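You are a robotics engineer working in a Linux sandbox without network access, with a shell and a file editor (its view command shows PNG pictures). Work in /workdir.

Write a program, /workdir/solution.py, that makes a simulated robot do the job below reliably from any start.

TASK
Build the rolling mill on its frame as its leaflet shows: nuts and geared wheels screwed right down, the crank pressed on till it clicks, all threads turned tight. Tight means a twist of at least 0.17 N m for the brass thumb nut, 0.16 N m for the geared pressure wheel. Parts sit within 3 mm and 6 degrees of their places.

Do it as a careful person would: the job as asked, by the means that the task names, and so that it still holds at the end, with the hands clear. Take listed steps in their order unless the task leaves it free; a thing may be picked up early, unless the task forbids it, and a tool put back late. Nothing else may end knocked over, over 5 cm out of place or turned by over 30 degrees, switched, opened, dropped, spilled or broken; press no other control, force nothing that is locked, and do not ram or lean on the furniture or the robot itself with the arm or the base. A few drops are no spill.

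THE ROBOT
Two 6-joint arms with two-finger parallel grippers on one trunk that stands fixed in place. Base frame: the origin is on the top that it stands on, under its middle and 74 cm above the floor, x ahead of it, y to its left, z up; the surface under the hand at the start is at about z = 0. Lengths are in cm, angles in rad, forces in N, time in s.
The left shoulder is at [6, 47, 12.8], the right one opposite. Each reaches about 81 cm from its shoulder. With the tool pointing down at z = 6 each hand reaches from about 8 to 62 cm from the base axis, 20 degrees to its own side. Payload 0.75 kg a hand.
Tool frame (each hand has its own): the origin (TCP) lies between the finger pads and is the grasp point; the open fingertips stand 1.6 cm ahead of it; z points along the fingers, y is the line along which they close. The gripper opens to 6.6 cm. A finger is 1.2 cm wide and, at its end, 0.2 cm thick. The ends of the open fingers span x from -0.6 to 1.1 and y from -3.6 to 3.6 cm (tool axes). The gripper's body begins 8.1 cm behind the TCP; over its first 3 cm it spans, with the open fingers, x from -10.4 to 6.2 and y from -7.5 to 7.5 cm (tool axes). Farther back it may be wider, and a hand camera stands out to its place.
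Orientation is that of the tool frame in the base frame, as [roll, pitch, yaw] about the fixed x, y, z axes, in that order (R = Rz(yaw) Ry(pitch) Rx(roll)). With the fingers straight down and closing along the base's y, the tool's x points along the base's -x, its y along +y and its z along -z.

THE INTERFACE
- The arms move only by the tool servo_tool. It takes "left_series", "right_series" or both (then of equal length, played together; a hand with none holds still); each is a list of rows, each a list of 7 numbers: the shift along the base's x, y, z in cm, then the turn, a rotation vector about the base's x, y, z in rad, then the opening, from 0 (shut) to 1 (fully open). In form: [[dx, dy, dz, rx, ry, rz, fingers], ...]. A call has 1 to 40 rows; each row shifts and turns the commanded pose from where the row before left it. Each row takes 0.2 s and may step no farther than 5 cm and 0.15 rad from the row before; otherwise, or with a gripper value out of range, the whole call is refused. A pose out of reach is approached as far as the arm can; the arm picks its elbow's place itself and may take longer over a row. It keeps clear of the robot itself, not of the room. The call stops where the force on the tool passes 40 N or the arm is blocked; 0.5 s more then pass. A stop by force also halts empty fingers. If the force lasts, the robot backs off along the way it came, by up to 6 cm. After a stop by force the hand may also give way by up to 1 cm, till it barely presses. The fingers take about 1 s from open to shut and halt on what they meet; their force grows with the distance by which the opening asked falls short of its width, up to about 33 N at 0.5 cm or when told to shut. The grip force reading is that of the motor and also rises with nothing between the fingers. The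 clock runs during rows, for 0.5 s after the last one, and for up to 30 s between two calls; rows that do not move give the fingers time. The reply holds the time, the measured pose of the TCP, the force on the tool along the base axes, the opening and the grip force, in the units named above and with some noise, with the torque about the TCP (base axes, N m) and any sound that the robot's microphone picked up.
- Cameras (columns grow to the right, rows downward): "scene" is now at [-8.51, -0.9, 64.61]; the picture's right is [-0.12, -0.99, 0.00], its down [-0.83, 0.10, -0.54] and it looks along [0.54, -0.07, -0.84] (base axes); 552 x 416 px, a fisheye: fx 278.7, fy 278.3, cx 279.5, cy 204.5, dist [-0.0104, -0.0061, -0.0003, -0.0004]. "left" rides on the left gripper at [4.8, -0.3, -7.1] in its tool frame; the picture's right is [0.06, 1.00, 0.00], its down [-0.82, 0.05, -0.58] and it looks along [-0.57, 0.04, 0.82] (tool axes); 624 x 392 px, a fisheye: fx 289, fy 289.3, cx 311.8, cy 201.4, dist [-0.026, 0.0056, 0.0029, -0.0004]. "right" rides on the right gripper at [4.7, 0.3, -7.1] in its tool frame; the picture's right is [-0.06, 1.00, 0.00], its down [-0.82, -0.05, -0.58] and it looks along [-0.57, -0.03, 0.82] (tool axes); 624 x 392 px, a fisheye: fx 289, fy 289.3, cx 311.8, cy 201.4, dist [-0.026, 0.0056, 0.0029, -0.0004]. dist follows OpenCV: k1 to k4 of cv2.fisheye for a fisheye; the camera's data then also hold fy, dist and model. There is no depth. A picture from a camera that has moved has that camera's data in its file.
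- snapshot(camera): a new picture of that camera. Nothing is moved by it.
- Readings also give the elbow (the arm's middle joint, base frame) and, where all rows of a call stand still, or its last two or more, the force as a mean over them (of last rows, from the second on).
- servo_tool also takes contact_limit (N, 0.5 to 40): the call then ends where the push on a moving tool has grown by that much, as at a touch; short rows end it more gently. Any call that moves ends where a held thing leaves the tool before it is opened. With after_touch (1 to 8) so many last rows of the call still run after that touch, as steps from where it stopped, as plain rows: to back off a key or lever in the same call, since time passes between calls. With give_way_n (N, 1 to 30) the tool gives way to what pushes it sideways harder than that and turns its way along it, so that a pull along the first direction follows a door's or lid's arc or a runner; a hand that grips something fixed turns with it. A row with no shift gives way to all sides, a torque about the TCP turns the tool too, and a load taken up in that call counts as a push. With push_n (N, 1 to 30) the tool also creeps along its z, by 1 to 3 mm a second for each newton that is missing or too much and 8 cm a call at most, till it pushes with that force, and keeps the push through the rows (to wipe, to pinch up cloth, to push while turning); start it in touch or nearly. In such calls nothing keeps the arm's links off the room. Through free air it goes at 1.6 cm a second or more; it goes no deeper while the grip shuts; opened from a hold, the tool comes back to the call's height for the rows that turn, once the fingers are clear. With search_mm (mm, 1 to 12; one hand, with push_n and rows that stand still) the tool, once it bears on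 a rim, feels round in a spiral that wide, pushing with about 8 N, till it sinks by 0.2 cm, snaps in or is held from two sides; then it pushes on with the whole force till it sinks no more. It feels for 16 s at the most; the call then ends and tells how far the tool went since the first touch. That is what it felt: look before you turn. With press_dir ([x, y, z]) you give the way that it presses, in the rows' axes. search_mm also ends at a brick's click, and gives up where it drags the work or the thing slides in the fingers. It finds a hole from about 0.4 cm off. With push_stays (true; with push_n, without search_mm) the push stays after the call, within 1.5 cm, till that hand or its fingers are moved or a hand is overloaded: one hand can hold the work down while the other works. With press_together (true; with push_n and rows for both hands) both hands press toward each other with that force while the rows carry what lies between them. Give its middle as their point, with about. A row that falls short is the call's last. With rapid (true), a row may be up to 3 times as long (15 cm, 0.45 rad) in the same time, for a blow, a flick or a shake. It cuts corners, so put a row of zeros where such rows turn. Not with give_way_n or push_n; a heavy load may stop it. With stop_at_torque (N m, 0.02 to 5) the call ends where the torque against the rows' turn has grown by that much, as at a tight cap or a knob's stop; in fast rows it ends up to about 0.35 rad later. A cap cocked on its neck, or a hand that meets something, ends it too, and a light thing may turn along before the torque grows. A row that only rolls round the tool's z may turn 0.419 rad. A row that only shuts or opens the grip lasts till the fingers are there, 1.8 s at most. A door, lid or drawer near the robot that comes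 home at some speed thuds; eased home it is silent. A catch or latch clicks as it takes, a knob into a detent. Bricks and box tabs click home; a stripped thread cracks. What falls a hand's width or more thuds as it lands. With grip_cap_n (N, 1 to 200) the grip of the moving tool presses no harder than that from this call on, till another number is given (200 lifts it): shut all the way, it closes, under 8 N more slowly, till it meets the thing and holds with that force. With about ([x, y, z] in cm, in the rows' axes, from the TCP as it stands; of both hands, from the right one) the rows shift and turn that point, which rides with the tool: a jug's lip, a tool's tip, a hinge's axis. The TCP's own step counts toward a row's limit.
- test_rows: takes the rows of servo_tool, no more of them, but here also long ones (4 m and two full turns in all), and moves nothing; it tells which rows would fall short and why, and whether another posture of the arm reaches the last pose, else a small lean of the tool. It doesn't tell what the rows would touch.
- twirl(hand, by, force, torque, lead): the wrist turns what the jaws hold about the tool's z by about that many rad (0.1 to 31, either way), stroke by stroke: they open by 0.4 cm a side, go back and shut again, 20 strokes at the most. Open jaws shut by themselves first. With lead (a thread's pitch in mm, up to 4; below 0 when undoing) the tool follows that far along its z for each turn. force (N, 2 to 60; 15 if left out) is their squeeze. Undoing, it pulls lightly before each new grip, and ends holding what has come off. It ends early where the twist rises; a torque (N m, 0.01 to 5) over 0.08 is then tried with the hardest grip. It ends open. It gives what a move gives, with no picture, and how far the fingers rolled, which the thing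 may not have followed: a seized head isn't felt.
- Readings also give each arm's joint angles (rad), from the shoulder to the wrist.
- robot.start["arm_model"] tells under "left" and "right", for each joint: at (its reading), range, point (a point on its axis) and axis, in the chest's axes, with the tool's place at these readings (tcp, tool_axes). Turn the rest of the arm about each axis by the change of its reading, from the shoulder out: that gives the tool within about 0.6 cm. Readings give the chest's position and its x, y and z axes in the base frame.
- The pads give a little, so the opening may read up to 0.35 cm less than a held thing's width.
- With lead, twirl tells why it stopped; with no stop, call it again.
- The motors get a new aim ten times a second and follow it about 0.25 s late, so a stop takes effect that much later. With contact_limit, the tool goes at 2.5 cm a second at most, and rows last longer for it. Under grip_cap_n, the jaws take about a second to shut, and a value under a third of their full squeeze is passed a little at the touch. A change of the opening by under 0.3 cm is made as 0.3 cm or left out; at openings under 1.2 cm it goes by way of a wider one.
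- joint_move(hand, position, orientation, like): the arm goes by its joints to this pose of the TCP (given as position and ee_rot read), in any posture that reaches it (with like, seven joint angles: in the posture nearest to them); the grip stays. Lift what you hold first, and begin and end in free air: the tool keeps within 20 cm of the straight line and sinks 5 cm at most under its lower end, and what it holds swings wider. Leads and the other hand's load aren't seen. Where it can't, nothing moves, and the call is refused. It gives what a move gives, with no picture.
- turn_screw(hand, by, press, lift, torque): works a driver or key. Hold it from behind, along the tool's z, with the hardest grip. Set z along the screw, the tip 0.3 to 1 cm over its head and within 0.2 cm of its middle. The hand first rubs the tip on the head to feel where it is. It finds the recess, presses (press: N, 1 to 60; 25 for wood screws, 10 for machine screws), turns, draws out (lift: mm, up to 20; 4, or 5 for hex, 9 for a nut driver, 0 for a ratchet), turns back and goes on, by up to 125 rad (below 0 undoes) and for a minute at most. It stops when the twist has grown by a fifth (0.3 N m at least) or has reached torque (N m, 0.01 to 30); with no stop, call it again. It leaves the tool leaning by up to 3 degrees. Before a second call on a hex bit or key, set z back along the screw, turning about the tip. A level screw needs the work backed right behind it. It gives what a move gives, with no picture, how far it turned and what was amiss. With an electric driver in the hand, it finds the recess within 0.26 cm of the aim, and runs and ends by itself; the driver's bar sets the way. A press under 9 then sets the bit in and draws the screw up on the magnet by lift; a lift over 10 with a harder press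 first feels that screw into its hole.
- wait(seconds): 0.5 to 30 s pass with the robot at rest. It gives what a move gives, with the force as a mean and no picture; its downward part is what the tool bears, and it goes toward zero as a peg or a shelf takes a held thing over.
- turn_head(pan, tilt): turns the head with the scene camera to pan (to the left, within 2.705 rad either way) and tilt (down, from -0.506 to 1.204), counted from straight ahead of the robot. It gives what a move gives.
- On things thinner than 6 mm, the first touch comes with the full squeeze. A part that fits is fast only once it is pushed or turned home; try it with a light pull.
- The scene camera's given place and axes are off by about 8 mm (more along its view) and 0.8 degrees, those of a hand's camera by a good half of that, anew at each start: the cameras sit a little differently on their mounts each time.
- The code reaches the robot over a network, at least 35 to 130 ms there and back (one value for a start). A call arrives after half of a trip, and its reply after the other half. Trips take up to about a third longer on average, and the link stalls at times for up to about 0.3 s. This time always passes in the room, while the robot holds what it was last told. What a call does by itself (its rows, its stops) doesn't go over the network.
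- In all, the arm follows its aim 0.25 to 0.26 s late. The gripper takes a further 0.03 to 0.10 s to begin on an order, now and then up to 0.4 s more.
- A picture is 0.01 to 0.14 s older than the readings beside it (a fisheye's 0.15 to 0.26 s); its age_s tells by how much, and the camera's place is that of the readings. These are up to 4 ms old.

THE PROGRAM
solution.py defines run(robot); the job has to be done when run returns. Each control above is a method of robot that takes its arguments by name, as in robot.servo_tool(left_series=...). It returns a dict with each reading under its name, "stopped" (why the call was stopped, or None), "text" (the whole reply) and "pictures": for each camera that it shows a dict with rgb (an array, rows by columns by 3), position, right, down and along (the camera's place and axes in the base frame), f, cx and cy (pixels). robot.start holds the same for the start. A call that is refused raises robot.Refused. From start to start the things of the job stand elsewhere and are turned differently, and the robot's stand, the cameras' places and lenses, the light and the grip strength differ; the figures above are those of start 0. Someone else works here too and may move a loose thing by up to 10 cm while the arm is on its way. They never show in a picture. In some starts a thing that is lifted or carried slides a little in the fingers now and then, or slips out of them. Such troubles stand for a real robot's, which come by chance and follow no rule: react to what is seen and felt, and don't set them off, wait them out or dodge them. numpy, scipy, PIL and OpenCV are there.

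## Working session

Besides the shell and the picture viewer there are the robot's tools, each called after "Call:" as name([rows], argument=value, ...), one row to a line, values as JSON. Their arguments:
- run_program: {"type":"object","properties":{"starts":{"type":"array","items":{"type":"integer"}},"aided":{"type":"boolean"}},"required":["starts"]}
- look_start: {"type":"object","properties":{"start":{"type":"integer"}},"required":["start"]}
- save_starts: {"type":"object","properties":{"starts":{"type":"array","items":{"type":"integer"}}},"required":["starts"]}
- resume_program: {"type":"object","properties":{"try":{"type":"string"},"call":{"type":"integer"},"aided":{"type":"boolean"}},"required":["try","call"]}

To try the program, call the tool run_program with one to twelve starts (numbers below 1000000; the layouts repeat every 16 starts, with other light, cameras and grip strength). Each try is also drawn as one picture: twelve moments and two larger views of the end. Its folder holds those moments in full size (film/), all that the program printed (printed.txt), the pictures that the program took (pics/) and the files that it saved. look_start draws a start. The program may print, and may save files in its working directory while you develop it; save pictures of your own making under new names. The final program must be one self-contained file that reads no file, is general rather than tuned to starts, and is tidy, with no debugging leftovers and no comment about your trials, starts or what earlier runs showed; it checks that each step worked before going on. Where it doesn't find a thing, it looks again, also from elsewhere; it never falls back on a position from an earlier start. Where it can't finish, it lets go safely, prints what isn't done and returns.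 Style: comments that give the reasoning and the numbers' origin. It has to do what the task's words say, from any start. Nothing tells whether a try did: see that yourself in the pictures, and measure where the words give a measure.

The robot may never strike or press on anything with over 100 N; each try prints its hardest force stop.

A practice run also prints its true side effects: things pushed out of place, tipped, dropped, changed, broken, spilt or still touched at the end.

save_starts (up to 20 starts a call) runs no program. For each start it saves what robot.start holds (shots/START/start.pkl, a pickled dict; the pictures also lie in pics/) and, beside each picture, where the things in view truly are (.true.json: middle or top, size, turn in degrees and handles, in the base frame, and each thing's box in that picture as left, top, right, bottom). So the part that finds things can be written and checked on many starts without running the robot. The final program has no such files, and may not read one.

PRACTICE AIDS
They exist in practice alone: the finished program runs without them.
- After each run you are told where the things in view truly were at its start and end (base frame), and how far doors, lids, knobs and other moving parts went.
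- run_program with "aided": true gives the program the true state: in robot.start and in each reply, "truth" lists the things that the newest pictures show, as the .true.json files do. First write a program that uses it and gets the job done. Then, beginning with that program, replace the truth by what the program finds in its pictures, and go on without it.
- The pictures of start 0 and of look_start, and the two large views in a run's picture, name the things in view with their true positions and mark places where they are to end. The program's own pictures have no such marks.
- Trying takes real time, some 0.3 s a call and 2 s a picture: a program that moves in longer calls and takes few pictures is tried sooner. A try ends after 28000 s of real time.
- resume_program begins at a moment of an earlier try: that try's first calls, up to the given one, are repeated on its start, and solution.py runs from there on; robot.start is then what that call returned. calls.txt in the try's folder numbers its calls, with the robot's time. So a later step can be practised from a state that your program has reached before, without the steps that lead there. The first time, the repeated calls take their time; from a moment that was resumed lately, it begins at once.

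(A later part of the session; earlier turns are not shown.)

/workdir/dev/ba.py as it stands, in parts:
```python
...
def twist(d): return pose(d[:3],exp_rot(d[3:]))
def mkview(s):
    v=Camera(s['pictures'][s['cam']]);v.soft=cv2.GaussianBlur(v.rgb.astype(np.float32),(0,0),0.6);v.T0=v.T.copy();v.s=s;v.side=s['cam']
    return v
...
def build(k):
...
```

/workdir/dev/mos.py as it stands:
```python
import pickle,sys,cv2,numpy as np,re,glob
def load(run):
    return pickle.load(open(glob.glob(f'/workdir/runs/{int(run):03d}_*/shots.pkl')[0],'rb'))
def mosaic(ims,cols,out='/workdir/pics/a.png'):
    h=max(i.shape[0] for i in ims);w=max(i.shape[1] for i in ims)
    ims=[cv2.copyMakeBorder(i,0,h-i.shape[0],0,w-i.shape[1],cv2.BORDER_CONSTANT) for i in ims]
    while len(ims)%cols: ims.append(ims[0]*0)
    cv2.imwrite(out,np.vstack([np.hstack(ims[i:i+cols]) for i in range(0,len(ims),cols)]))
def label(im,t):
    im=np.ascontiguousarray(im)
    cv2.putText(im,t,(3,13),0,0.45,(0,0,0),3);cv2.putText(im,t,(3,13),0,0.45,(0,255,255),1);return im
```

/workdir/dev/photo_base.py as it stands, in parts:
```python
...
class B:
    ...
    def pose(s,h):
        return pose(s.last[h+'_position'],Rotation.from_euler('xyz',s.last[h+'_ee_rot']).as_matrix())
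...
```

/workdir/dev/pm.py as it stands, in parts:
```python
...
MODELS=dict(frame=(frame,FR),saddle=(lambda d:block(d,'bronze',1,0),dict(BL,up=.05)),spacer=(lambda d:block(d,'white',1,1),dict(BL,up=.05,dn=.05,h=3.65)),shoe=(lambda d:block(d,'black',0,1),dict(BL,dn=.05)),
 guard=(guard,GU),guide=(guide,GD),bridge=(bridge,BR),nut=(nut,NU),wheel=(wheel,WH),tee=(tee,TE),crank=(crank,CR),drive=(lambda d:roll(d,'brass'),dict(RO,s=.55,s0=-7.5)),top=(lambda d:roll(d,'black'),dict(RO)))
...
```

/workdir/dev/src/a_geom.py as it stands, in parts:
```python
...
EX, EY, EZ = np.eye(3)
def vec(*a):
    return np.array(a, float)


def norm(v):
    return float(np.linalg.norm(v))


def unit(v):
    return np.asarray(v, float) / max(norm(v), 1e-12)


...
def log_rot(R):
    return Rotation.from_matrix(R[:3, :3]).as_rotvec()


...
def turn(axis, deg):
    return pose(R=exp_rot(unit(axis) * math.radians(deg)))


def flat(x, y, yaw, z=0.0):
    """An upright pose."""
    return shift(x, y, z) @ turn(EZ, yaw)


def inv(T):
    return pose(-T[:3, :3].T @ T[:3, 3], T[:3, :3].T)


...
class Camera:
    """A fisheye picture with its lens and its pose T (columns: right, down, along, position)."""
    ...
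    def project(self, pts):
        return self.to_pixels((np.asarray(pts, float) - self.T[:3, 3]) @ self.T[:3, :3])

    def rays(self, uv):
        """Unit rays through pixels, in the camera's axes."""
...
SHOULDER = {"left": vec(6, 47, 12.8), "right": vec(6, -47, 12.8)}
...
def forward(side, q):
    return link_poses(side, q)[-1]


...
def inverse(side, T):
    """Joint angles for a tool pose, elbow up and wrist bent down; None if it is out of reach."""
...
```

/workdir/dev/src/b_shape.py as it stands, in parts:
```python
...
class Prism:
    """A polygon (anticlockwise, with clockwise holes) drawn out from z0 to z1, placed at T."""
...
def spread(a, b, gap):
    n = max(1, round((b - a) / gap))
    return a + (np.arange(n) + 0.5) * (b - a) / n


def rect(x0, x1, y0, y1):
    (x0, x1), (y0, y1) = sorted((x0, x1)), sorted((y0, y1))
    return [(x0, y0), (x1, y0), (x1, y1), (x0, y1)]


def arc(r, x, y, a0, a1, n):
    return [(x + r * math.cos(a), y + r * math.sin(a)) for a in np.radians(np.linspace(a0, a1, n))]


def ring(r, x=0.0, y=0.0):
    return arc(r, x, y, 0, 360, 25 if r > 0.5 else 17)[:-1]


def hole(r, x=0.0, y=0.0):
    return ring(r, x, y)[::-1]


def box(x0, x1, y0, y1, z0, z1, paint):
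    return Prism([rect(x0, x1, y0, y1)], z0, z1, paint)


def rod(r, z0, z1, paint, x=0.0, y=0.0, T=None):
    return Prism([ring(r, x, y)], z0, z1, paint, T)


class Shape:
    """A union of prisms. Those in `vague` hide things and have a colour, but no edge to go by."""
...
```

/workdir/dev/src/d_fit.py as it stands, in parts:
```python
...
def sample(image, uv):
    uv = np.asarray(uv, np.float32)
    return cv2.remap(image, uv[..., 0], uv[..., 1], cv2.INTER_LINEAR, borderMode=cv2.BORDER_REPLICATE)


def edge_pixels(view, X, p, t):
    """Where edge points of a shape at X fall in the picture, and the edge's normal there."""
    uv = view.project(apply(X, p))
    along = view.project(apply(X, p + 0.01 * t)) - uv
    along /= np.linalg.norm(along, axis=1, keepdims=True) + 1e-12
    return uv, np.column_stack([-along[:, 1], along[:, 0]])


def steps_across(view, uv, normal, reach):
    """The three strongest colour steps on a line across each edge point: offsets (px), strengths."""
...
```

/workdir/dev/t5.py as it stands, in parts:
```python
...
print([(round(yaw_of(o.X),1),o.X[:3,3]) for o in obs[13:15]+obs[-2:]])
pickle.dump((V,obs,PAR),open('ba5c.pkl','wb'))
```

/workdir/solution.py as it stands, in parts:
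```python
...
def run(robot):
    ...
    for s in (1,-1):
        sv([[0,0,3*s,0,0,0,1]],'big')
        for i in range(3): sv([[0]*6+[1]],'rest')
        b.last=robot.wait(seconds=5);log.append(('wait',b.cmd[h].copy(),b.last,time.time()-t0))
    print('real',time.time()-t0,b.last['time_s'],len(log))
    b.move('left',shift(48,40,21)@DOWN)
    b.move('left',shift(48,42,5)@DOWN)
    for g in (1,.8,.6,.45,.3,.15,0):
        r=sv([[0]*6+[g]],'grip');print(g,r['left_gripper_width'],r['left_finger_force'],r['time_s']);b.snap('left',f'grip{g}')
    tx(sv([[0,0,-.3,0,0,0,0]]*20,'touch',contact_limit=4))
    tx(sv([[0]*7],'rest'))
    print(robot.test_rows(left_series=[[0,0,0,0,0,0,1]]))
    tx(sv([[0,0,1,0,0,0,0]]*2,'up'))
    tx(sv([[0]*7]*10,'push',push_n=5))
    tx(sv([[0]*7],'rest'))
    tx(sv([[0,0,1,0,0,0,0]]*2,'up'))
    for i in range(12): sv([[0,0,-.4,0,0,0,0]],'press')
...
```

```bash
cd /workdir/dev && cat ../runs/006*/printed.txt | grep -v 'joint\|ee_rot\|width\|finger_f' | head -70; python3 - <<'E'
from ba import *
L=pickle.load(open(glob.glob('../runs/006*/log.pkl')[0],'rb'))
for tag,C,r,t in L:
    M=pose(r['left_position'],Rotation.from_euler('xyz',r['left_ee_rot']).as_matrix())
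    if tag=='grip':continue
    print(tag[:5],C[:3,3].round(1),M[:3,3],((inverse('left',C)-inverse('left',M))*1000).round().astype(int),np.round(r['left_force']).astype(int))
E
```

```text
move right [ 25. -35.  32.] err [0.03 0.16 0.22] 0.37 None [1.4, 2.5, 2.7] 2.4
move left [32.  8. 21.] err [-0.21  0.06  0.14] 0.41 None [2.0, -3.3, 1.7] 4.4
real 99.3276834487915 82.3 89
move left [48. 40. 21.] err [-0.41 -0.03 -0.02] 1.05 None [-4.9, 0.7, -1.5] 85.8
move left [48. 42.  5.] err [-0.3  -0.14  0.4 ] 0.91 None [1.2, -0.3, 1.8] 88.2
1 6.61 0.0 89.0
0.8 5.29 0.0 90.0
0.6 4.0 0.0 91.0
0.45 3.0 0.1 92.0
0.3 1.99 0.0 93.0
0.15 1.01 0.1 94.1
0 0.0 26.3 95.1
time_s: 98.8
left_position: [47.69, 41.91, 1.63]
left_force: [-0.5, 0.0, 4.0]
left_wrist_torque: [-0.01, 0.06, 0.05]
stopped in row 16 (left hand): the force on the tool changed by as much as was asked; the commanded pose now lies on the row's line, as far along as the tool got
time_s: 99.6
left_position: [47.69, 41.91, 1.63]
left_force: [0.2, 0.2, 1.4]
left_mean force: [-0.27, 0.14, 3.09]
left_wrist_torque: [0.01, 0.12, -0.02]
{'stopped': None, 'text': 'every row is in reach', 'every row is in reach': '', 'pictures': {}}
time_s: 100.6
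left_position: [47.27, 41.95, 2.78]
left_force: [-1.5, 0.2, -3.4]
left_wrist_torque: [-0.01, -0.02, -0.03]
time_s: 103.2
left_position: [48.07, 41.87, 1.64]
left_force: [-2.4, 0.7, 10.3]
left_mean force: [-0.1, 0.13, 1.67]
left_wrist_torque: [-0.01, 0.22, 0.0]
time_s: 103.9
left_position: [48.06, 41.87, 1.64]
left_force: [-2.1, 0.3, 11.5]
left_mean force: [-2.16, 0.02, 10.51]
left_wrist_torque: [0.04, 0.27, -0.02]
time_s: 104.9
left_position: [47.33, 41.94, 1.88]
left_force: [0.0, -0.3, -3.4]
left_wrist_torque: [0.01, -0.06, 0.0]
time_s: 135.3
left_position: [48.48, 41.83, 1.65]
left_force: [-7.4, 1.3, 8.0]
left_mean force: [-0.33, 0.74, 6.99]
left_wrist_torque: [0.0, 0.08, 0.05]
the left tool went since the first touch: [0.01, -0.02, -0.01]
stops so far: 1, the hardest at 42 N
time_s: 136.0
left_position: [48.49, 41.83, 1.65]
left_force: [-7.8, 2.3, 8.2]
left_mean force: [-7.77, 1.6, 8.14]
left_wrist_torque: [-0.01, 0.02, 0.06]
stops so far: 1, the hardest at 42 N
time_s: 137.2
left_position: [48.15, 41.81, 3.06]
left_force: [-1.2, 0.1, -2.3]
left_wrist_torque: [-0.01, -0.05, -0.07]
stops so far: 1, the hardest at 42 N
real 173.90916991233826 137.2 118
rest [32.  8. 21.] [31.79  8.06 21.12] [ -2  11 -14  -1   8  -1] [ 2 -3  3]
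rest [32.  8. 21.] [31.79  8.07 21.11] [ -2  12 -15  -1   9  -1] [ 1 -2  2]
rest [32.  8. 21.] [31.79  8.08 21.1 ] [ -2  12 -15  -1   9  -1] [ 1 -2  2]
step2 [32.   8.  21.2] [31.75  8.11 21.08] [ -2  13 -24  -2  14  -1] [ 0  1 -1]
step2 [32.   8.  21.4] [31.68  8.21 21.08] [ -2  13 -31  -2  15  -1] [-4  4 -3]
step2 [32.   8.  21.6] [31.71  8.14 21.49] [ -3  12 -22  -2   9  -1] [-4  6 -4]
step2 [32.   8.  21.8] [31.68  8.24 21.48] [ -2  13 -31  -1  13  -1] [-3  4 -3]
step2 [32.  8. 22.] [31.71  8.2  21.81] [ -2  14 -29  -2  14  -1] [-4  6 -3]
step2 [32.   8.  21.8] [31.74  8.16 21.82] [ -2  13 -19  -1   8  -1] [-2  3  0]
step2 [32.   8.  21.6] [31.83  8.07 21.84] [ -2  13 -12  -1   8   0] [0 0 1]
step2 [32.   8.  21.4] [31.88  7.95 21.84] [-2 11 -3 -1  6 -1] [ 1 -1  2]
step2 [32.   8.  21.2] [31.89  7.92 21.55] [-3  9 -2  0  6 -1] [ 0 -1  2]
step2 [32.  8. 21.] [31.91  7.93 21.37] [-2  8  0 -2  4  0] [ 0 -2  2]
step2 [32.   8.  20.8] [31.9   7.95 21.13] [-2  8 -1 -1  3 -1] [ 1 -2  2]
step2 [32.   8.  20.6] [31.88  7.96 20.8 ] [-2  7 -5 -2  5  0] [ 2 -2  2]
step2 [32.   8.  20.4] [31.86  8.   20.26] [ -2   6 -15  -1  12   0] [ 3 -4  3]
step2 [32.   8.  20.2] [31.88  7.98 20.21] [-2  5 -7 -1  6  0] [ 3 -3  2]
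step2 [32.  8. 20.] [31.89  7.98 19.95] [-2  5 -9 -1  8  0] [ 3 -2  2]
step2 [32.   8.  20.2] [31.83  8.07 19.94] [ -2   5 -16  -1   9   0] [-1  1 -2]
step2 [32.   8.  20.4] [31.81  8.11 19.95] [ -2   5 -23  -1  13   0] [-1  1 -1]
step2 [32.   8.  20.6] [31.77  8.22 20.12] [ -1   7 -27  -1  12   0] [-3  3 -2]
step2 [32.   8.  20.8] [31.74  8.21 20.21] [ -2   8 -32  -1  16   0] [-2  4 -2]
step2 [32.  8. 21.] [31.75  8.2  20.67] [ -2   9 -24   1  10  -1] [-3  4 -4]
step0 [32.2  8.  21. ] [31.79  8.18 20.74] [ -5  13 -29   0  12  -4] [-4  6 -3]
step0 [32.4  8.  21. ] [31.9   8.1  20.91] [ -7  15 -27  -2  11  -3] [-4  6 -2]
step0 [32.6  8.  21. ] [32.15  8.15 20.87] [ -5  16 -29  -2  13  -2] [-4  5 -3]
step0 [32.8  8.  21. ] [32.27  8.1  20.88] [ -8  17 -31   0  14  -4] [-4  7 -3]
step0 [33.  8. 21.] [32.5   8.08 20.92] [ -8  16 -27   0  12  -4] [-4  6 -3]
step0 [32.8  8.  21. ] [32.52  8.06 20.93] [ -4  10 -19  -1  10   0] [0 0 0]
step0 [32.6  8.  21. ] [32.54  8.04 20.92] [  0   7 -13   0  11   3] [ 2 -3  1]
step0 [32.4  8.  21. ] [32.51  8.09 20.67] [  3   0 -11  -1   8   5] [ 3 -4  3]
step0 [32.2  8.  21. ] [32.38  8.06 20.59] [ 4 -5 -6 -1  6  6] [ 4 -6  2]
step0 [32.  8. 21.] [32.25  8.03 20.4 ] [ 5 -9 -6 -1  8  7] [ 5 -6  2]
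step0 [31.8  8.  21. ] [32.06  7.97 20.28] [  5 -14  -2  -1   5   6] [ 4 -6  2]
step0 [31.6  8.  21. ] [31.84  7.97 20.36] [  4 -13  -2   1   4   5] [ 4 -6  2]
step0 [31.4  8.  21. ] [31.7   8.03 20.37] [  5 -12  -2   1   4   6] [ 4 -6  2]
step0 [31.2  8.  21. ] [31.49  8.11 20.38] [ 6 -9 -7  1  6  8] [ 5 -6  2]
step0 [31.  8. 21.] [31.24  8.03 20.3 ] [  4 -10  -7   0   8   5] [ 4 -7  2]
step0 [31.2  8.  21. ] [31.23  8.03 20.3 ] [  1  -6 -15   0  10   1] [ 1 -1  0]
step0 [31.4  8.  21. ] [31.22  8.05 20.32] [ -2  -1 -21  -1  11  -3] [ 0  1 -1]
step0 [31.6  8.  21. ] [31.21  8.1  20.38] [ -6   4 -27   0  10  -4] [-2  3 -4]
step0 [31.8  8.  21. ] [31.32  8.1  20.6 ] [ -7   9 -27  -1  10  -4] [-3  4 -3]
step0 [32.  8. 21.] [31.55  8.12 20.83] [ -6  13 -26  -1  11  -3] [-5  5 -3]
step1 [32.   8.2 21. ] [31.67  8.17 20.82] [ -6   7 -18   0  11  -3] [ 1 -2  1]
step1 [32.   8.4 21. ] [31.82  8.24 20.82] [-5  0 -5  0  6 -1] [ 2 -3  2]
step1 [32.   8.6 21. ] [31.81  8.34 20.48] [-7 -8 -5  1  7 -3] [ 3 -6  3]
step1 [32.   8.8 21. ] [31.94  8.53 20.25] [ -4 -12  -6   0  10  -1] [ 4 -6  2]
step1 [32.  9. 21.] [31.84  8.77 20.3 ] [ -5  -9 -10   0  10  -2] [ 4 -8  2]
step1 [32.   8.8 21. ] [31.83  8.81 20.3 ] [ -3  -2 -20   1  12   0] [ 0 -2 -1]
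step1 [32.   8.6 21. ] [31.85  8.8  20.54] [  0   5 -23   0  10   3] [-3  4 -3]
step1 [32.   8.4 21. ] [31.88  8.71 20.79] [  1  11 -23   0   9   5] [-3  6 -3]
step1 [32.   8.2 21. ] [31.91  8.65 20.88] [  4  16 -29  -1  10   8] [-4  6 -2]
step1 [32.  8. 21.] [31.98  8.5  20.86] [  6  16 -30  -1  11   7] [-3  6 -3]
step1 [32.   7.8 21. ] [31.98  8.3  20.88] [  5  17 -31   1  12   7] [-4  6 -4]
step1 [32.   7.6 21. ] [31.98  8.07 20.92] [  5  18 -30   0  13   7] [-2  6 -3]
step1 [32.   7.4 21. ] [32.03  7.94 20.92] [  7  19 -33   0  14   9] [-4  7 -3]
step1 [32.   7.2 21. ] [32.03  7.73 20.86] [  7  19 -35   0  16   8] [-4  6 -4]
step1 [32.  7. 21.] [31.96  7.43 20.9 ] [  4  17 -31   0  14   6] [-4  6 -2]
step1 [32.   7.2 21. ] [31.99  7.39 20.86] [  2   8 -17   0  10   4] [0 1 0]
step1 [32.   7.4 21. ] [32.01  7.36 20.84] [ 0  0 -6 -1  7  2] [ 3 -4  3]
step1 [32.   7.6 21. ] [31.96  7.46 20.48] [-3 -7 -6  1  7 -1] [ 5 -7  3]
step1 [32.   7.8 21. ] [31.85  7.62 20.31] [-5 -9 -9  0  7 -3] [ 5 -7  2]
step1 [32.  8. 21.] [31.75  7.79 20.29] [ -7  -8 -11   0   9  -5] [ 4 -6  3]
yaw [32.  8. 21.] [31.78  7.84 20.29] [ -5  -8 -11  -3   7   6] [ 3 -4  2]
yaw [32.  8. 21.] [31.82  7.81 20.28] [ -5  -9 -10  -1   8   6] [ 4 -6  2]
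yaw [32.  8. 21.] [31.79  7.83 20.28] [ -5  -8 -12  -1   9   4] [ 4 -5  2]
yaw [32.  8. 21.] [31.78  7.86 20.29] [ -5  -9 -10  -2   5   6] [ 1 -3  1]
yaw [32.  8. 21.] [31.82  7.89 20.28] [ -4  -8 -12   0   7  -6] [ 2 -4  0]
yaw [32.  8. 21.] [31.85  7.9  20.29] [ -4  -7 -12   1   8  -9] [ 2 -4  1]
yaw [32.  8. 21.] [31.77  7.94 20.31] [ -5  -7 -12   0   4  -8] [ 1 -2  0]
yaw [32.  8. 21.] [31.86  7.94 20.33] [ -4  -7 -12   2   6 -11] [ 2 -4  2]
yaw [32.  8. 21.] [31.83  7.99 20.34] [ -4  -7 -11   2   3  -8] [ 2 -4  1]
yaw [32.  8. 21.] [31.84  7.93 20.35] [ -4  -6 -12   2   7  -9] [ 3 -4  1]
yaw [32.  8. 21.] [31.79  7.91 20.33] [ -4  -6 -13  -3   7 -11] [ 2 -2  0]
yaw [32.  8. 21.] [31.82  7.92 20.34] [ -4  -6 -13  -1   8  -5] [ 2 -3  1]
yaw [32.  8. 21.] [31.76  7.96 20.35] [ -4  -6 -13  -2   4   3] [ 2 -1 -1]
yaw [32.  8. 21.] [31.78  7.97 20.36] [ -4  -6 -12  -1   3   1] [2 0 0]
yaw [32.  8. 21.] [31.81  7.99 20.37] [ -4  -6 -12   1   4  -1] [ 1 -1  0]
yaw [32.  8. 21.] [31.83  8.   20.39] [ -4  -5 -13   3   4   0] [ 0 -2 -1]
big [32.  8. 24.] [31.69  8.2  23.81] [ -4  15 -30   2  12  -4] [-4  6 -3]
rest [32.  8. 24.] [31.69  8.2  23.86] [ -4  12 -23   1   6  -4] [-3  5 -3]
rest [32.  8. 24.] [31.69  8.2  23.86] [ -3  13 -26   0   8  -4] [-4  6 -4]
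rest [32.  8. 24.] [31.7   8.19 23.87] [ -3  12 -24   0   8  -4] [-3  5 -3]
wait [32.  8. 24.] [31.74  8.15 23.91] [ -3  11 -21  -1   7  -3] [-3  4 -1]
big [32.  8. 21.] [31.92  7.88 20.58] [-3 -9  0  1 -1 -3] [ 4 -6  3]
rest [32.  8. 21.] [31.92  7.89 20.46] [ -3 -10  -3   2   1  -4] [ 4 -6  3]
rest [32.  8. 21.] [31.92  7.9  20.46] [-3 -9 -3  2  1 -4] [ 3 -6  2]
rest [32.  8. 21.] [31.91  7.91 20.46] [-3 -9 -4  2  1 -4] [ 3 -6  2]
wait [32.  8. 21.] [31.9   7.97 20.49] [-2 -8 -5  0  0 -3] [ 3 -4  1]
touch [48. 42. -1.] [47.69 41.91  1.63] [  4  61   2 -18 -56  16] [0 0 4]
rest [48. 42. -1.] [47.69 41.91  1.63] [  4  61   2 -18 -56  16] [0 0 1]
up [48. 42.  1.] [47.27 41.95  2.78] [  3  43  -1 -16 -57  13] [-2  0 -3]
push [48. 42.  1.] [48.07 41.87  1.64] [  3  20  -8 -16   8  14] [-2  1 10]
rest [48. 42.  1.] [48.06 41.87  1.64] [  3  20  -9 -16   8  14] [-2  0 12]
up [48. 42.  3.] [47.33 41.94  1.88] [  4 -10 -28 -17  22  14] [ 0  0 -3]
press [48.  42.   2.6] [47.49 41.94  1.91] [  4  -4 -21 -18  16  15] [ 1  0 -2]
press [48.  42.   2.2] [47.72 41.92  1.91] [  4   3 -17 -16  15  14] [ 0  0 -1]
press [48.  42.   1.8] [47.91 41.86  1.91] [  3  11 -14 -17  16  14] [0 0 1]
press [48.  42.   1.4] [48.1  41.85  1.72] [  3  13 -10 -16  16  14] [1 0 1]
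press [48. 42.  1.] [48.07 41.88  1.62] [  4  20  -9 -16   8  15] [-2  1 10]
press [48.  42.   0.6] [48.07 41.88  1.61] [  5  29  -8 -18   2  17] [-4  1 18]
press [48.  42.   0.2] [48.06 41.88  1.61] [  4  37  -6 -18  -7  17] [-7  1 22]
press [48.  42.  -0.2] [48.06 41.88  1.6 ] [  4  44  -3 -18 -18  17] [-11   2  29]
press [48.  42.  -0.6] [48.11 41.92  1.66] [  5  54  -1 -18 -25  16] [ 0 -1  3]
press [48. 42. -1.] [48.11 41.92  1.65] [  5  62   2 -18 -36  16] [ 0  0 10]
press [48.  42.  -1.4] [48.11 41.92  1.64] [  6  72   0 -19 -40  17] [-4  0 14]
press [48.  42.  -1.8] [48.1  41.92  1.64] [  6  82  -1 -19 -46  18] [-7  2 20]
up [48.  42.   2.2] [47.57 41.96  3.51] [  5  38 -11 -17 -20  15] [-1  1 -3]
searc [48.  42.   2.2] [48.48 41.83  1.65] [  4  -6 -12 -18  50  23] [-7  1  8]
rest [48.  42.   2.2] [48.49 41.83  1.65] [  4  -6 -11 -18  50  23] [-8  2  8]
up [48.  42.   5.2] [48.15 41.81  3.06] [  3 -37 -22 -18  63  13] [-1  0 -2]
```

```bash
cd /workdir/dev && python3 - <<'E'
from mos import *
S=load(6)
g=lambda im:(255*(im/255.)**0.55).astype(np.uint8)
ims=[cv2.resize(g(S[i]['pictures']['left']['rgb'][110:,:,::-1]),None,fx=1.3,fy=1.3,interpolation=cv2.INTER_CUBIC) for i in (0,2,4,6)]
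for sd in('left','right'):
    m=np.mean([pickle.load(open(f'../shots/{s}/start.pkl','rb'))['pictures'][sd]['rgb'].max(2)<70 for s in range(16)],0)
    ims.append(cv2.resize(np.dstack([(m[110:]*255).astype(np.uint8)]*3),None,fx=1.3,fy=1.3))
mosaic(ims,2)
E
```

```text
(no output)
```

View /workdir/pics/a.png

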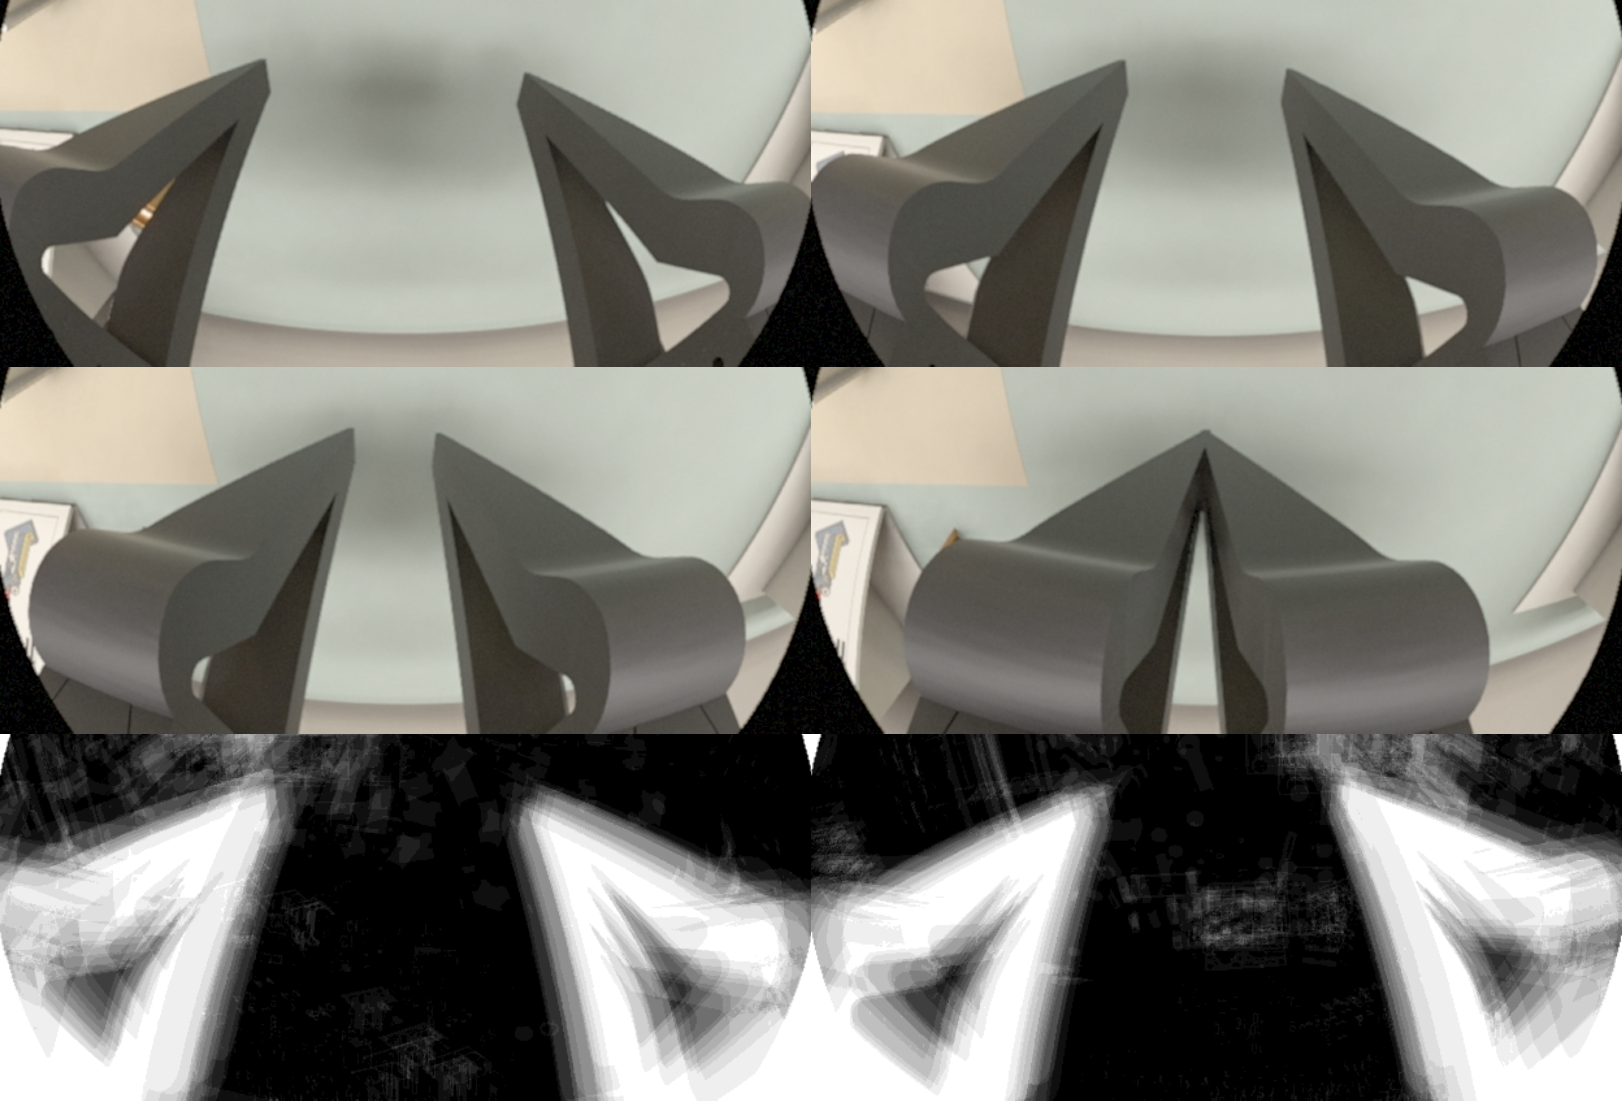

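```bash
cd /workdir/dev && cat > t7.py <<'E'
from ba import *
from scipy.optimize import least_squares
V,obs,P=pickle.load(open('ba5c.pkl','rb'))
# nominal mounts from all saved pictures
NOM={}
for side in('left','right'):
    Ms=[]
    for d in [pickle.load(open(f'../shots/{s}/start.pkl','rb')) for s in range(16)]+[s for s in load(5) if s['cam']==side]:
        T=pose(d[side+'_position'],Rotation.from_euler('xyz',d[side+'_ee_rot']).as_matrix());Ms.append(inv(T)@Camera(d['pictures'][side]).T)
    NOM[side]=M=pose(np.median([m[:3,3] for m in Ms],0),Rotation.from_matrix([m[:3,:3] for m in Ms]).mean().as_matrix());print(side,M[:3,3].round(3).tolist(),log_rot(M).round(4).tolist(),np.std([m[:3,3] for m in Ms],0),np.std([log_rot(m@inv(M)) for m in Ms],0)*1000)
MT={}
for side in('left','right'):
    W=[v for v in V if v.side==side and v.rms[2]>1000 and v.rms[1]>.55];M=NOM[side]
    Q=[inverse(side,v.T0@inv(M)) for v in W]
    def res(x,show=False):
        r=[]
        for q,v in zip(Q,W):
            T=pose(SHOULDER[side])@twist(x[12:])@pose(-SHOULDER[side])@forward(side,q+x[:6])@M@twist(x[6:12])
            r.append(np.r_[T[:3,3]-v.T[:3,3],np.degrees(log_rot(T@inv(v.T)))])
        r=np.array(r)
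        if show: return r
        return np.r_[(r/[.025,.025,.025,.06,.06,.06]).ravel(),x/np.r_[[.02]*6,[.4]*3,[.01]*3,[.3]*3+[.01]*3]]
    x=least_squares(res,np.zeros(18),loss='soft_l1').x;MT[side]=M@twist(x[6:12]);print(res(x,1).std(0),MT[side][:3,3],np.degrees(x[:6]),np.degrees(x[9:12]),x[12:15],np.degrees(x[15:]))
    if side=='left':
        q=inverse('left',pose([48.07,41.88,1.62],Rotation.from_euler('xyz',[-3.126,.018,3.14]).as_matrix()));print('touch',pose(SHOULDER[side])@twist(x[12:])@pose(-SHOULDER[side])@forward(side,q+x[:6]))
F=[(mkview(s),s['left_gripper_width']) for s in load(6)[:6]]+[(v,6.6) for v in V if v.i in(12,13,17,51,54,61,57)]
def edges(d,w):
    P=[];T=[]
    for s in(1,-1):
        far=lambda u:vec(d[6]-d[7]*u,s*(w/2+d[0]+d[1]*u),d[8]-u);near=lambda u:vec(d[4]+d[5]*u,s*(w/2+d[0]+d[1]*u),d[8]-u);out=lambda u:vec(d[4]+d[5]*u,s*(w/2+d[2]+d[3]*u),d[8]-u)
        for a,b,n in((far(.1),far(7),40),(near(.5),near(5),20),(out(.1),out(5),40),(far(0),near(0),12)):
            for k in spread(0,1,1/n): P.append(a+k*(b-a));T.append(unit(b-a))
    return np.array(P),np.array(T)
x=np.r_[0,.03,.2,.25,.6,.22,-.6,.22,1.6,np.zeros(12)]
for reach,sig in [(20,10)]*3+[(10,4)]*3+[(5,2)]*3+[(3,1)]*3:
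    def cam(v,x): v.T=twist(x[9:15] if v.side=='left' else x[15:])@MT[v.side]
    ms=[]
    for v,w in F:
        cam(v,x);uv,n=edge_pixels(v,np.eye(4),*edges(x,w));off,st=steps_across(v,uv,n,reach);ww=st**3/(1+(off/sig)**2)**2;r=off[np.arange(len(uv)),ww.argmax(1)];ms.append((uv+n*r[:,None],n,np.sqrt(ww.max(1))*(uv[:,1]<388)))
    def res(x):
        r=[]
        for (v,w),(u,n,ww) in zip(F,ms): cam(v,x);r.append(((v.project(edges(x,w)[0])-u)*n).sum(1)*ww)
        return np.concatenate(r+[x[9:]/([.02]*3+[.001,.001,.01]+[.02]*3+[.001,.001,.01])])
    o=least_squares(res,x);x=o.x
print(x[:9].round(3).tolist(),x[9:].round(3).tolist(),o.fun.std())
ims=[]
for v,w in F[0],F[4]:
    cam(v,x);im=(255*(v.rgb[:,:,::-1]/255.)**0.55).astype(np.uint8)
    for u in v.project(edges(x,w)[0]).round().astype(int):
        if u[1]<392: im[u[1],u[0]]=(0,0,255)
    ims.append(im)
mosaic(ims,2)
# inner-face outline points of the bulge
v,w=F[2];cam(v,x)
for u in [(985,181),(935,183),(905,205),(889,260),(900,320),(990,256),(928,277),(1102,124)]:
    d=v.T[:3,:3]@v.rays(vec((u[0]-811)/1.3,u[1]/1.3+110));print(v.T[:3,3]+d*(-(w/2+.2)-v.T[1,3])/d[1])
E
python3 t7.py
```

```text
left [4.742, -0.278, -7.125] [-0.4899, -0.4618, 1.4605] [0.04 0.04 0.02] [1.04 0.88 0.87]
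right [4.751, 0.289, -7.173] [-0.469, -0.4987, 1.575] [0.02 0.02 0.02] [1.23 0.89 0.98]
[0.02 0.02 0.02 0.05 0.06 0.04] [ 4.94  0.03 -6.59] [ 0.29 -0.16  0.17 -1.44 -0.47 -0.58] [0.05 0.08 0.17] [-0.14 -0.19  0.06] [ 0.2   0.11 -0.07]
touch [[-1.    0.03  0.03 48.01]
 [ 0.03  1.    0.01 41.86]
 [-0.03  0.01 -1.    1.62]
 [ 0.    0.    0.    1.  ]]
[0.03 0.03 0.02 0.06 0.06 0.05] [ 5.07  0.46 -7.59] [-0.2  -0.24 -0.07  0.95  0.8   0.2 ] [ 0.07 -0.17 -0.08] [ 0.26 -0.09 -0.05] [-0.04  0.33 -0.05]
[-0.006, 0.102, 0.367, 0.008, 0.829, 0.195, -0.163, 0.363, 1.6] [-0.008, -0.026, -0.012, -0.002, -0.0, -0.008, 0.008, -0.011, 0.012, 0.001, 0.0, 0.001] 0.2316876458400465
[ 2.44 -2.2  -4.33]
[ 3.   -2.2  -4.95]
[ 3.14 -2.2  -5.34]
[ 3.   -2.2  -5.75]
[ 2.62 -2.2  -6.05]
[ 1.78 -2.2  -4.8 ]
[ 2.52 -2.2  -5.57]
[ 0.15 -2.2  -0.18]
```

View /workdir/pics/a.png

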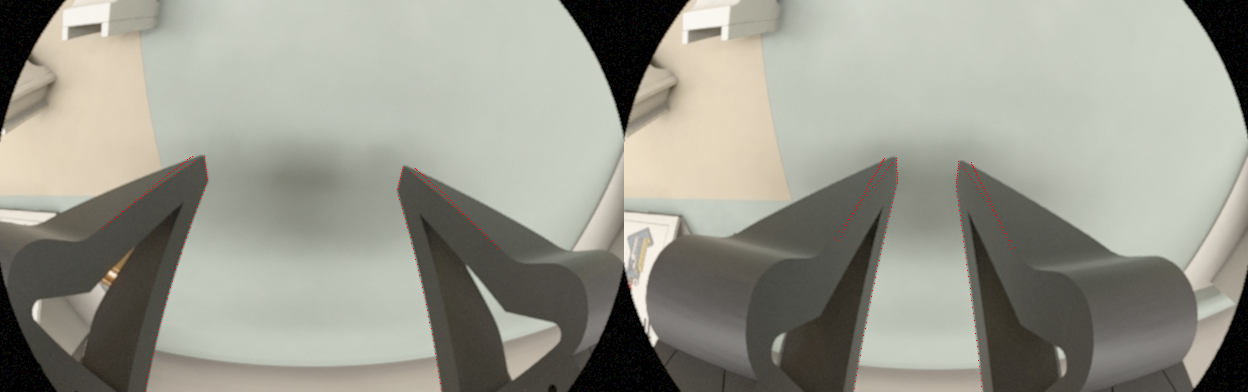

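```bash
cd /workdir/dev && sed -i 's/x=np.r_\[0,.03,.2,.25,.6,.22,-.6,.22,1.6,/x=np.r_[0,.1,.1,.42,.83,.195,-.16,.36,1.6,/; s/\[(20,10)\]\*3+\[(10,4)\]\*3/[(10,4)]*5/; s/(-(w\/2+.2)-v.T/(-(w\/2+.65)-v.T/' t7.py && python3 t7.py | tail -9
```

```text
[-0.005, 0.102, 0.177, 0.446, 0.825, 0.197, -0.163, 0.362, 1.601] [-0.007, -0.023, -0.01, -0.001, -0.0, -0.006, 0.007, -0.01, 0.01, 0.001, 0.0, 0.001] 0.18904788947584691
[ 1.91 -2.65 -3.85]
[ 2.59 -2.65 -4.6 ]
[ 2.76 -2.65 -5.07]
[ 2.59 -2.65 -5.57]
[ 2.13 -2.65 -5.93]
[ 1.11 -2.65 -4.41]
[ 2.02 -2.65 -5.35]
[-0.85 -2.65  1.17]
```

View /workdir/pics/a.png

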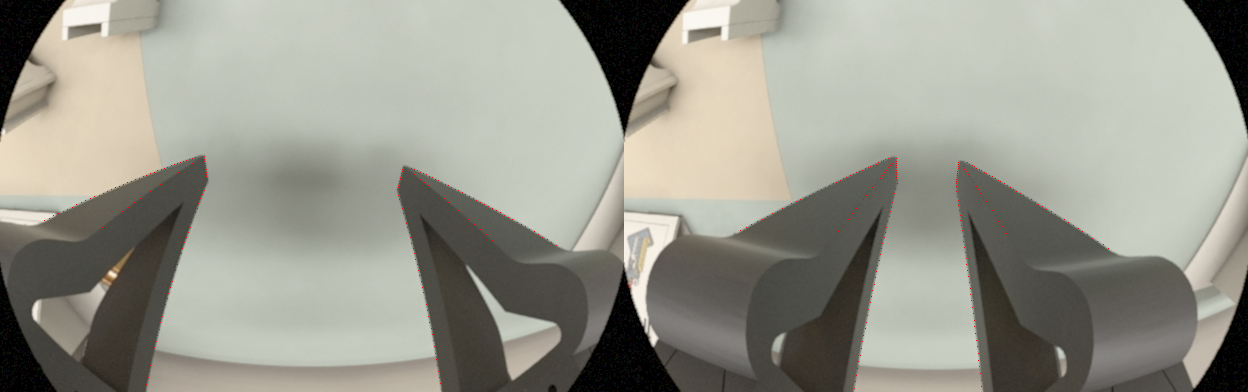

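```bash
cd /workdir/dev && cat > src/c_models.py <<'E'
from b_shape import *  # DEV
# ------------------------------------------------------------------------------------------------
# The kit, measured from close pictures to about 0.3 mm.  The mill's axes: origin on the bench
# midway between the four pillars, x from the feed guide's side to the back, y toward the gears.
# Each part is drawn as it sits in the mill, but for the crank, which is drawn lying flat.
# ------------------------------------------------------------------------------------------------
ALONG_Y = turn(EX, 90)      # for a prism whose outline is in x and z; its length runs along -y
SIGNS = (1, -1)
PLATE_TOP, SEAT, PILLAR_TOP, STUD_TOP, POST_TOP, PIN_TOP = 1.17, 6.17, 14.8, 17.0, 4.82, 2.15
HOUSING_Y, STUD_X, POST_X, PIN_X, PIN_Y = 4.1, 2.7, -5.6, 1.5, 8.9


def frame_shape():
    parts = [box(-8.42, 5.4, -9.42, 10.72, 0, PLATE_TOP, "blue"),
             box(-2.81, 2.81, -3.3, 3.3, PLATE_TOP, 5.0, "blue"),
             box(POST_X - 0.6, POST_X + 0.6, -0.6, 0.6, PLATE_TOP, POST_TOP, "steel")]
    for s in SIGNS:
        parts += [box(-1.55, 1.55, s * 3.3, s * 4.89, PLATE_TOP, SEAT, "blue"),
                  rod(0.26, PLATE_TOP, PIN_TOP - 0.05, "steel", s * PIN_X, PIN_Y)]
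        for u in SIGNS:     # long studs stand on one diagonal, short dowels on the other
            parts += [box(u * 1.55, u * 3.69, s * 3.3, s * 4.89, PLATE_TOP, PILLAR_TOP, "blue"),
                      rod(0.29, PILLAR_TOP, 16.94 if u != s else 15.34, "steel", u * STUD_X, s * HOUSING_Y),
                      rod(0.64, PLATE_TOP, 1.62, "steel", -1.4 + u * 5.6, 0.6 + s * 8.6)]
    return Shape(parts, gap=0.2)


def block_shape(paint, height, groove_below, groove_above):
    """A bearing block: a body with half-round grooves and four flanges that straddle the pillars."""
    outline = ([(-1.5, 0)] + (arc(0.85, 0, -0.03, 178, 2, 11) if groove_below else [])
               + [(1.5, 0), (1.5, height)]
               + (arc(0.85, 0, height + 0.03, -2, -178, 11) if groove_above else []) + [(-1.5, height)])
    flanges = [box(u * 1.5, u * 1.985, s * 0.875, s * 1.155, 0, height, paint) for u in SIGNS for s in SIGNS]
    return Shape([Prism([outline], -1.155, 1.155, paint, ALONG_Y)] + flanges)


def roll_shape(gear_paint, with_stub):
    def piece(r, y0, y1, paint="steel"):
        return rod(r, -y1, -y0, paint, T=ALONG_Y)
    return Shape([piece(1.74, -2.8, 2.8), piece(0.8, 2.8, 5.6), piece(0.8, -5.4, -2.8),
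                  piece(1.86, 5.6, 6.79, gear_paint)] + [piece(0.58, -7.35, -5.4)] * with_stub)


def guard_shape():
    foot = Prism([rect(-2.59, 2.59, -0.12, 2.3)] + [hole(0.34, s * PIN_X, 1.2) for s in SIGNS], 0, 0.47, "yellow")
    return Shape([foot, box(-2.59, 2.59, -0.4, -0.12, 0, 13.12, "yellow"),
                  box(-2.59, 2.59, -2.22, -0.12, 13.12, 13.39, "yellow")]
                 + [box(s * 2.31, s * 2.59, -2.22, -0.4, 0, 13.12, "yellow") for s in SIGNS], gap=0.15)


def guide_shape():
    return Shape([box(-1.6, 1.6, -2, 2, 0, 0.48, "steel"), box(-1.09, 1.09, -1.18, 1.18, 0.48, 8.62, "steel"),
                  box(-1.36, 3.48, -2.39, 2.39, 8.62, 8.96, "steel")]
                 + [box(-1.36, 2.79, s * 2.13, s * 2.39, 8.96, 9.54, "steel") for s in SIGNS], gap=0.15)


def bridge_shape():
    ends = [Prism([rect(-3.79, 3.79, s * 2.9, s * 5.3), hole(0.5, 0, s * HOUSING_Y)]
                  + [hole(0.33, u * STUD_X, s * HOUSING_Y) for u in SIGNS], 0.02, 1.17, "blue") for s in SIGNS]
    return Shape(ends + [box(-1.8, 1.8, -2.9, 2.9, 0.02, 1.17, "blue"), rod(0.38, 1.17, 4.7, "steel")])


def tee_shape():
    return Shape([rod(0.83, 0, 2.77, "brass"), rod(0.69, 4.18, 7.35, "brass"),
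                  rod(0.52, -3.19, 3.19, "black", 0, 6.6, turn(EZ, 90) @ ALONG_Y)],
                 vague=[rod(1.42, 2.77, 4.18, "brass")])


def crank_shape():
    return Shape([Prism([ring(1.18), hole(0.62)], 0, 2.0, "black"), box(0.88, 6.5, -0.79, 0.79, 0.12, 0.67, "black"),
                  rod(0.85, 0.67, 5.6, "red", 5.68, 0)])


def cradle_shape():
    """The rolls' wooden rest; their barrels lie at x = -3.3 and 3.3."""
    parts = [box(-6, 6, -4.75, 4.75, 0, 0.55, "wood")]
    for s in SIGNS:
        parts.append(box(-5.3, 5.3, s * 3.6, s * 4.75, 0.55, 2, "wood"))
        parts += [box(c + u * 0.9, c + u * 1.62, s * 3.6, s * 4.75, 2, 2.9, "wood") for c in (3.3, -3.3) for u in SIGNS]
    return Shape(parts, gap=0.25)


SHAPES = {
    "frame": frame_shape(),
    "saddle": block_shape("bronze", 2.28, False, True),
    "spacer": block_shape("white", 3.64, True, True),
    "shoe": block_shape("black", 2.27, True, False),
    "drive roll": roll_shape("brass", True),
    "top roll": roll_shape("black", False),
    "guard": guard_shape(),
    "guide": guide_shape(),
    "bridge": bridge_shape(),
    "nut": Shape([Prism([ring(1.135), hole(0.3)], 0.3, 1.4, "brass")]),
    # The wheel's teeth stand at any turn, so its rim is drawn halfway up them and left vague.
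    "wheel": Shape([rod(0.48, 0, 4.5, "steel"), rod(0.88, 5.88, 6.02, "black"), rod(2.62, 4.5, 5.88, "steel")]),
    "tee": tee_shape(),
    "crank": crank_shape(),
    "cradle": cradle_shape(),
    "holder": Shape([Prism([rect(-2.7, 2.7, -9.5, 9.5), hole(0.55, 0, 7), hole(0.55, 0, -7)], 0, 2.78, "wood")], gap=0.25),
}

TIP, PAD_X, FULL_OPENING = 1.6, 0.33, 6.6     # the fingertips' middle lies at tool z = TIP, x = PAD_X


class Fingers:
    """Both fingers at a given opening, in the tool's axes: wedges, measured in the hand's picture."""

    def __init__(self, opening):
        self.half = opening / 2
        self.middle = vec(PAD_X, 0, TIP)

    def corner(self, s, back, outer, near):
        """A point on one of a finger's four long edges, `back` cm behind its tip."""
        return vec(0.825 + 0.197 * back if near else -0.163 - 0.362 * back,
                   s * (self.half + (0.177 + 0.446 * back if outer else 0.102 * back)), TIP - back)

    def seen_edges(self, eye):
        p, t = [], []
        for s in SIGNS:
            for a, b, n in (((0.1, 0, 0), (7, 0, 0), 50), ((0.1, 1, 1), (5, 1, 1), 50), ((0, 0, 0), (0, 0, 1), 12)):
                a, b = self.corner(s, *a), self.corner(s, *b)
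                p += [a + k * (b - a) for k in spread(0, 1, 1 / n)]
                t += [unit(b - a)] * n
        return np.array(p), np.array(t), np.ones(len(p), bool)

    def hides(self, pts, eye, margin=0.06):
        hidden = np.zeros(len(pts), bool)
        for s in SIGNS:
            flanks = [(0, -s, -0.102, self.half), (0, s, 0.446, -self.half - 0.177), (-1, 0, 0.362, -0.163)]
            wedge = flanks + [(1, 0, 0.197, -0.825), (0, 0, 1, 0), (0, 0, -1, -12)]
            knuckle = flanks + [(1, 0, 0, -2.9), (0, 0, 1, 5.3), (0.7, 0, 0.7, 2.3), (0, 0, -1, -12)]
            for planes in (np.array(wedge), np.array(knuckle)):
                a = (pts - TIP * EZ) @ planes[:, :3].T + planes[:, 3] - margin
                b = (eye - TIP * EZ) @ planes[:, :3].T + planes[:, 3] - margin
                t = a / (a - b + 1e-12)
                enter = np.where(a > 0, np.where(b < 0, t, 2), 0).max(1)
                hidden |= enter < np.where((a <= 0) & (b > 0), t, 1).min(1)
        return hidden


E
cat > t8.py <<'E'
from ba import *
V,obs,P=pickle.load(open('ba5c.pkl','rb'));PAR.update(P)
for k in MODELS: build(k)
from d_fit import sample
def col(v,pts):
    uv=v.project(pts);k=(np.hypot(*(uv-v.c).T)<280)&(uv[:,1]>4)&(uv[:,1]<v.h-5);k[k]=~v.mask[uv[k,1].astype(int),uv[k,0].astype(int)]
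    if k.sum()<10: return np.zeros(3)
    return np.median(sample(v.soft,uv[k][None])[0],0)
G=lambda a,b,c,d:np.array([(x,y,0) for x in np.arange(a,b) for y in np.arange(c,d)])
for v in V[::4]:
    print(v.i,col(v,G(20,46,-24,30)).round(),col(v,np.vstack([G(0,15,-30,30),G(50,65,25,45),G(50,65,-35,-20)])).round(),np.median(v.soft[v.mask],0).round(),v.soft[~v.mask].mean(0).round())
# top-down mosaic of the bench
xs,ys=np.meshgrid(np.arange(75,-12,-.13),np.arange(75,-75,-.13),indexing='ij');Pw=np.dstack([xs,ys,0*xs]).astype(np.float32)
best=np.zeros(xs.shape);out=np.zeros(xs.shape+(3,),np.uint8)
for v in V:
    uv=v.project(Pw).astype(np.float32);d=Pw-v.T[:3,3];w=-d[...,2]/np.linalg.norm(d,axis=2)
    w*=cv2.remap((~v.mask).astype(np.uint8),uv[...,0],uv[...,1],0);m=w>best;best[m]=w[m];out[m]=sample(v.rgb,uv)[m]
out=np.ascontiguousarray(out[:,:,::-1])
for x in range(-10,75,10):
    for y in range(-70,75,10):
        c=(int((75-y)/.13),int((75-x)/.13));cv2.circle(out,c,2,(0,0,255),-1)
        if x%20==0 and y%20==0: cv2.putText(out,f'{x},{y}',c,0,.35,(255,0,0))
cv2.imwrite('../pics/a.png',out)
E
python3 t8.py
```

```text
2 [153. 141. 130.] [0. 0. 0.] [34. 31. 27.] [150. 141. 127.]
6 [50. 54. 63.] [164. 168. 145.] [31. 28. 24.] [113. 104.  91.]
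10 [144. 137. 131.] [142. 130. 116.] [35. 32. 28.] [152. 144. 131.]
14 [181. 161. 132.] [106. 111.  97.] [23. 21. 17.] [125. 119. 103.]
18 [153. 136. 106.] [165. 173. 155.] [30. 27. 22.] [166. 155. 134.]
22 [145. 127. 110.] [158. 166. 144.] [31. 28. 24.] [142. 131. 115.]
26 [203. 179. 146.] [185. 194. 174.] [35. 32. 28.] [168. 156. 133.]
30 [69. 77. 88.] [177. 185. 165.] [30. 28. 23.] [162. 156. 137.]
34 [186. 164. 133.] [146. 154. 139.] [26. 23. 19.] [139. 130. 111.]
38 [108. 110. 130.] [175. 184. 167.] [38. 36. 33.] [133. 128. 111.]
43 [67. 75. 87.] [161. 166. 147.] [30. 27. 22.] [120. 111. 100.]
47 [72. 82. 97.] [175. 162. 137.] [32. 28. 24.] [150. 139. 125.]
51 [180. 155. 126.] [155. 158. 140.] [31. 28. 23.] [146. 134. 115.]
55 [140. 112. 102.] [162. 167. 149.] [27. 24. 20.] [150. 141. 122.]
59 [68. 80. 95.] [146. 141. 125.] [26. 22. 18.] [113. 104.  91.]
```

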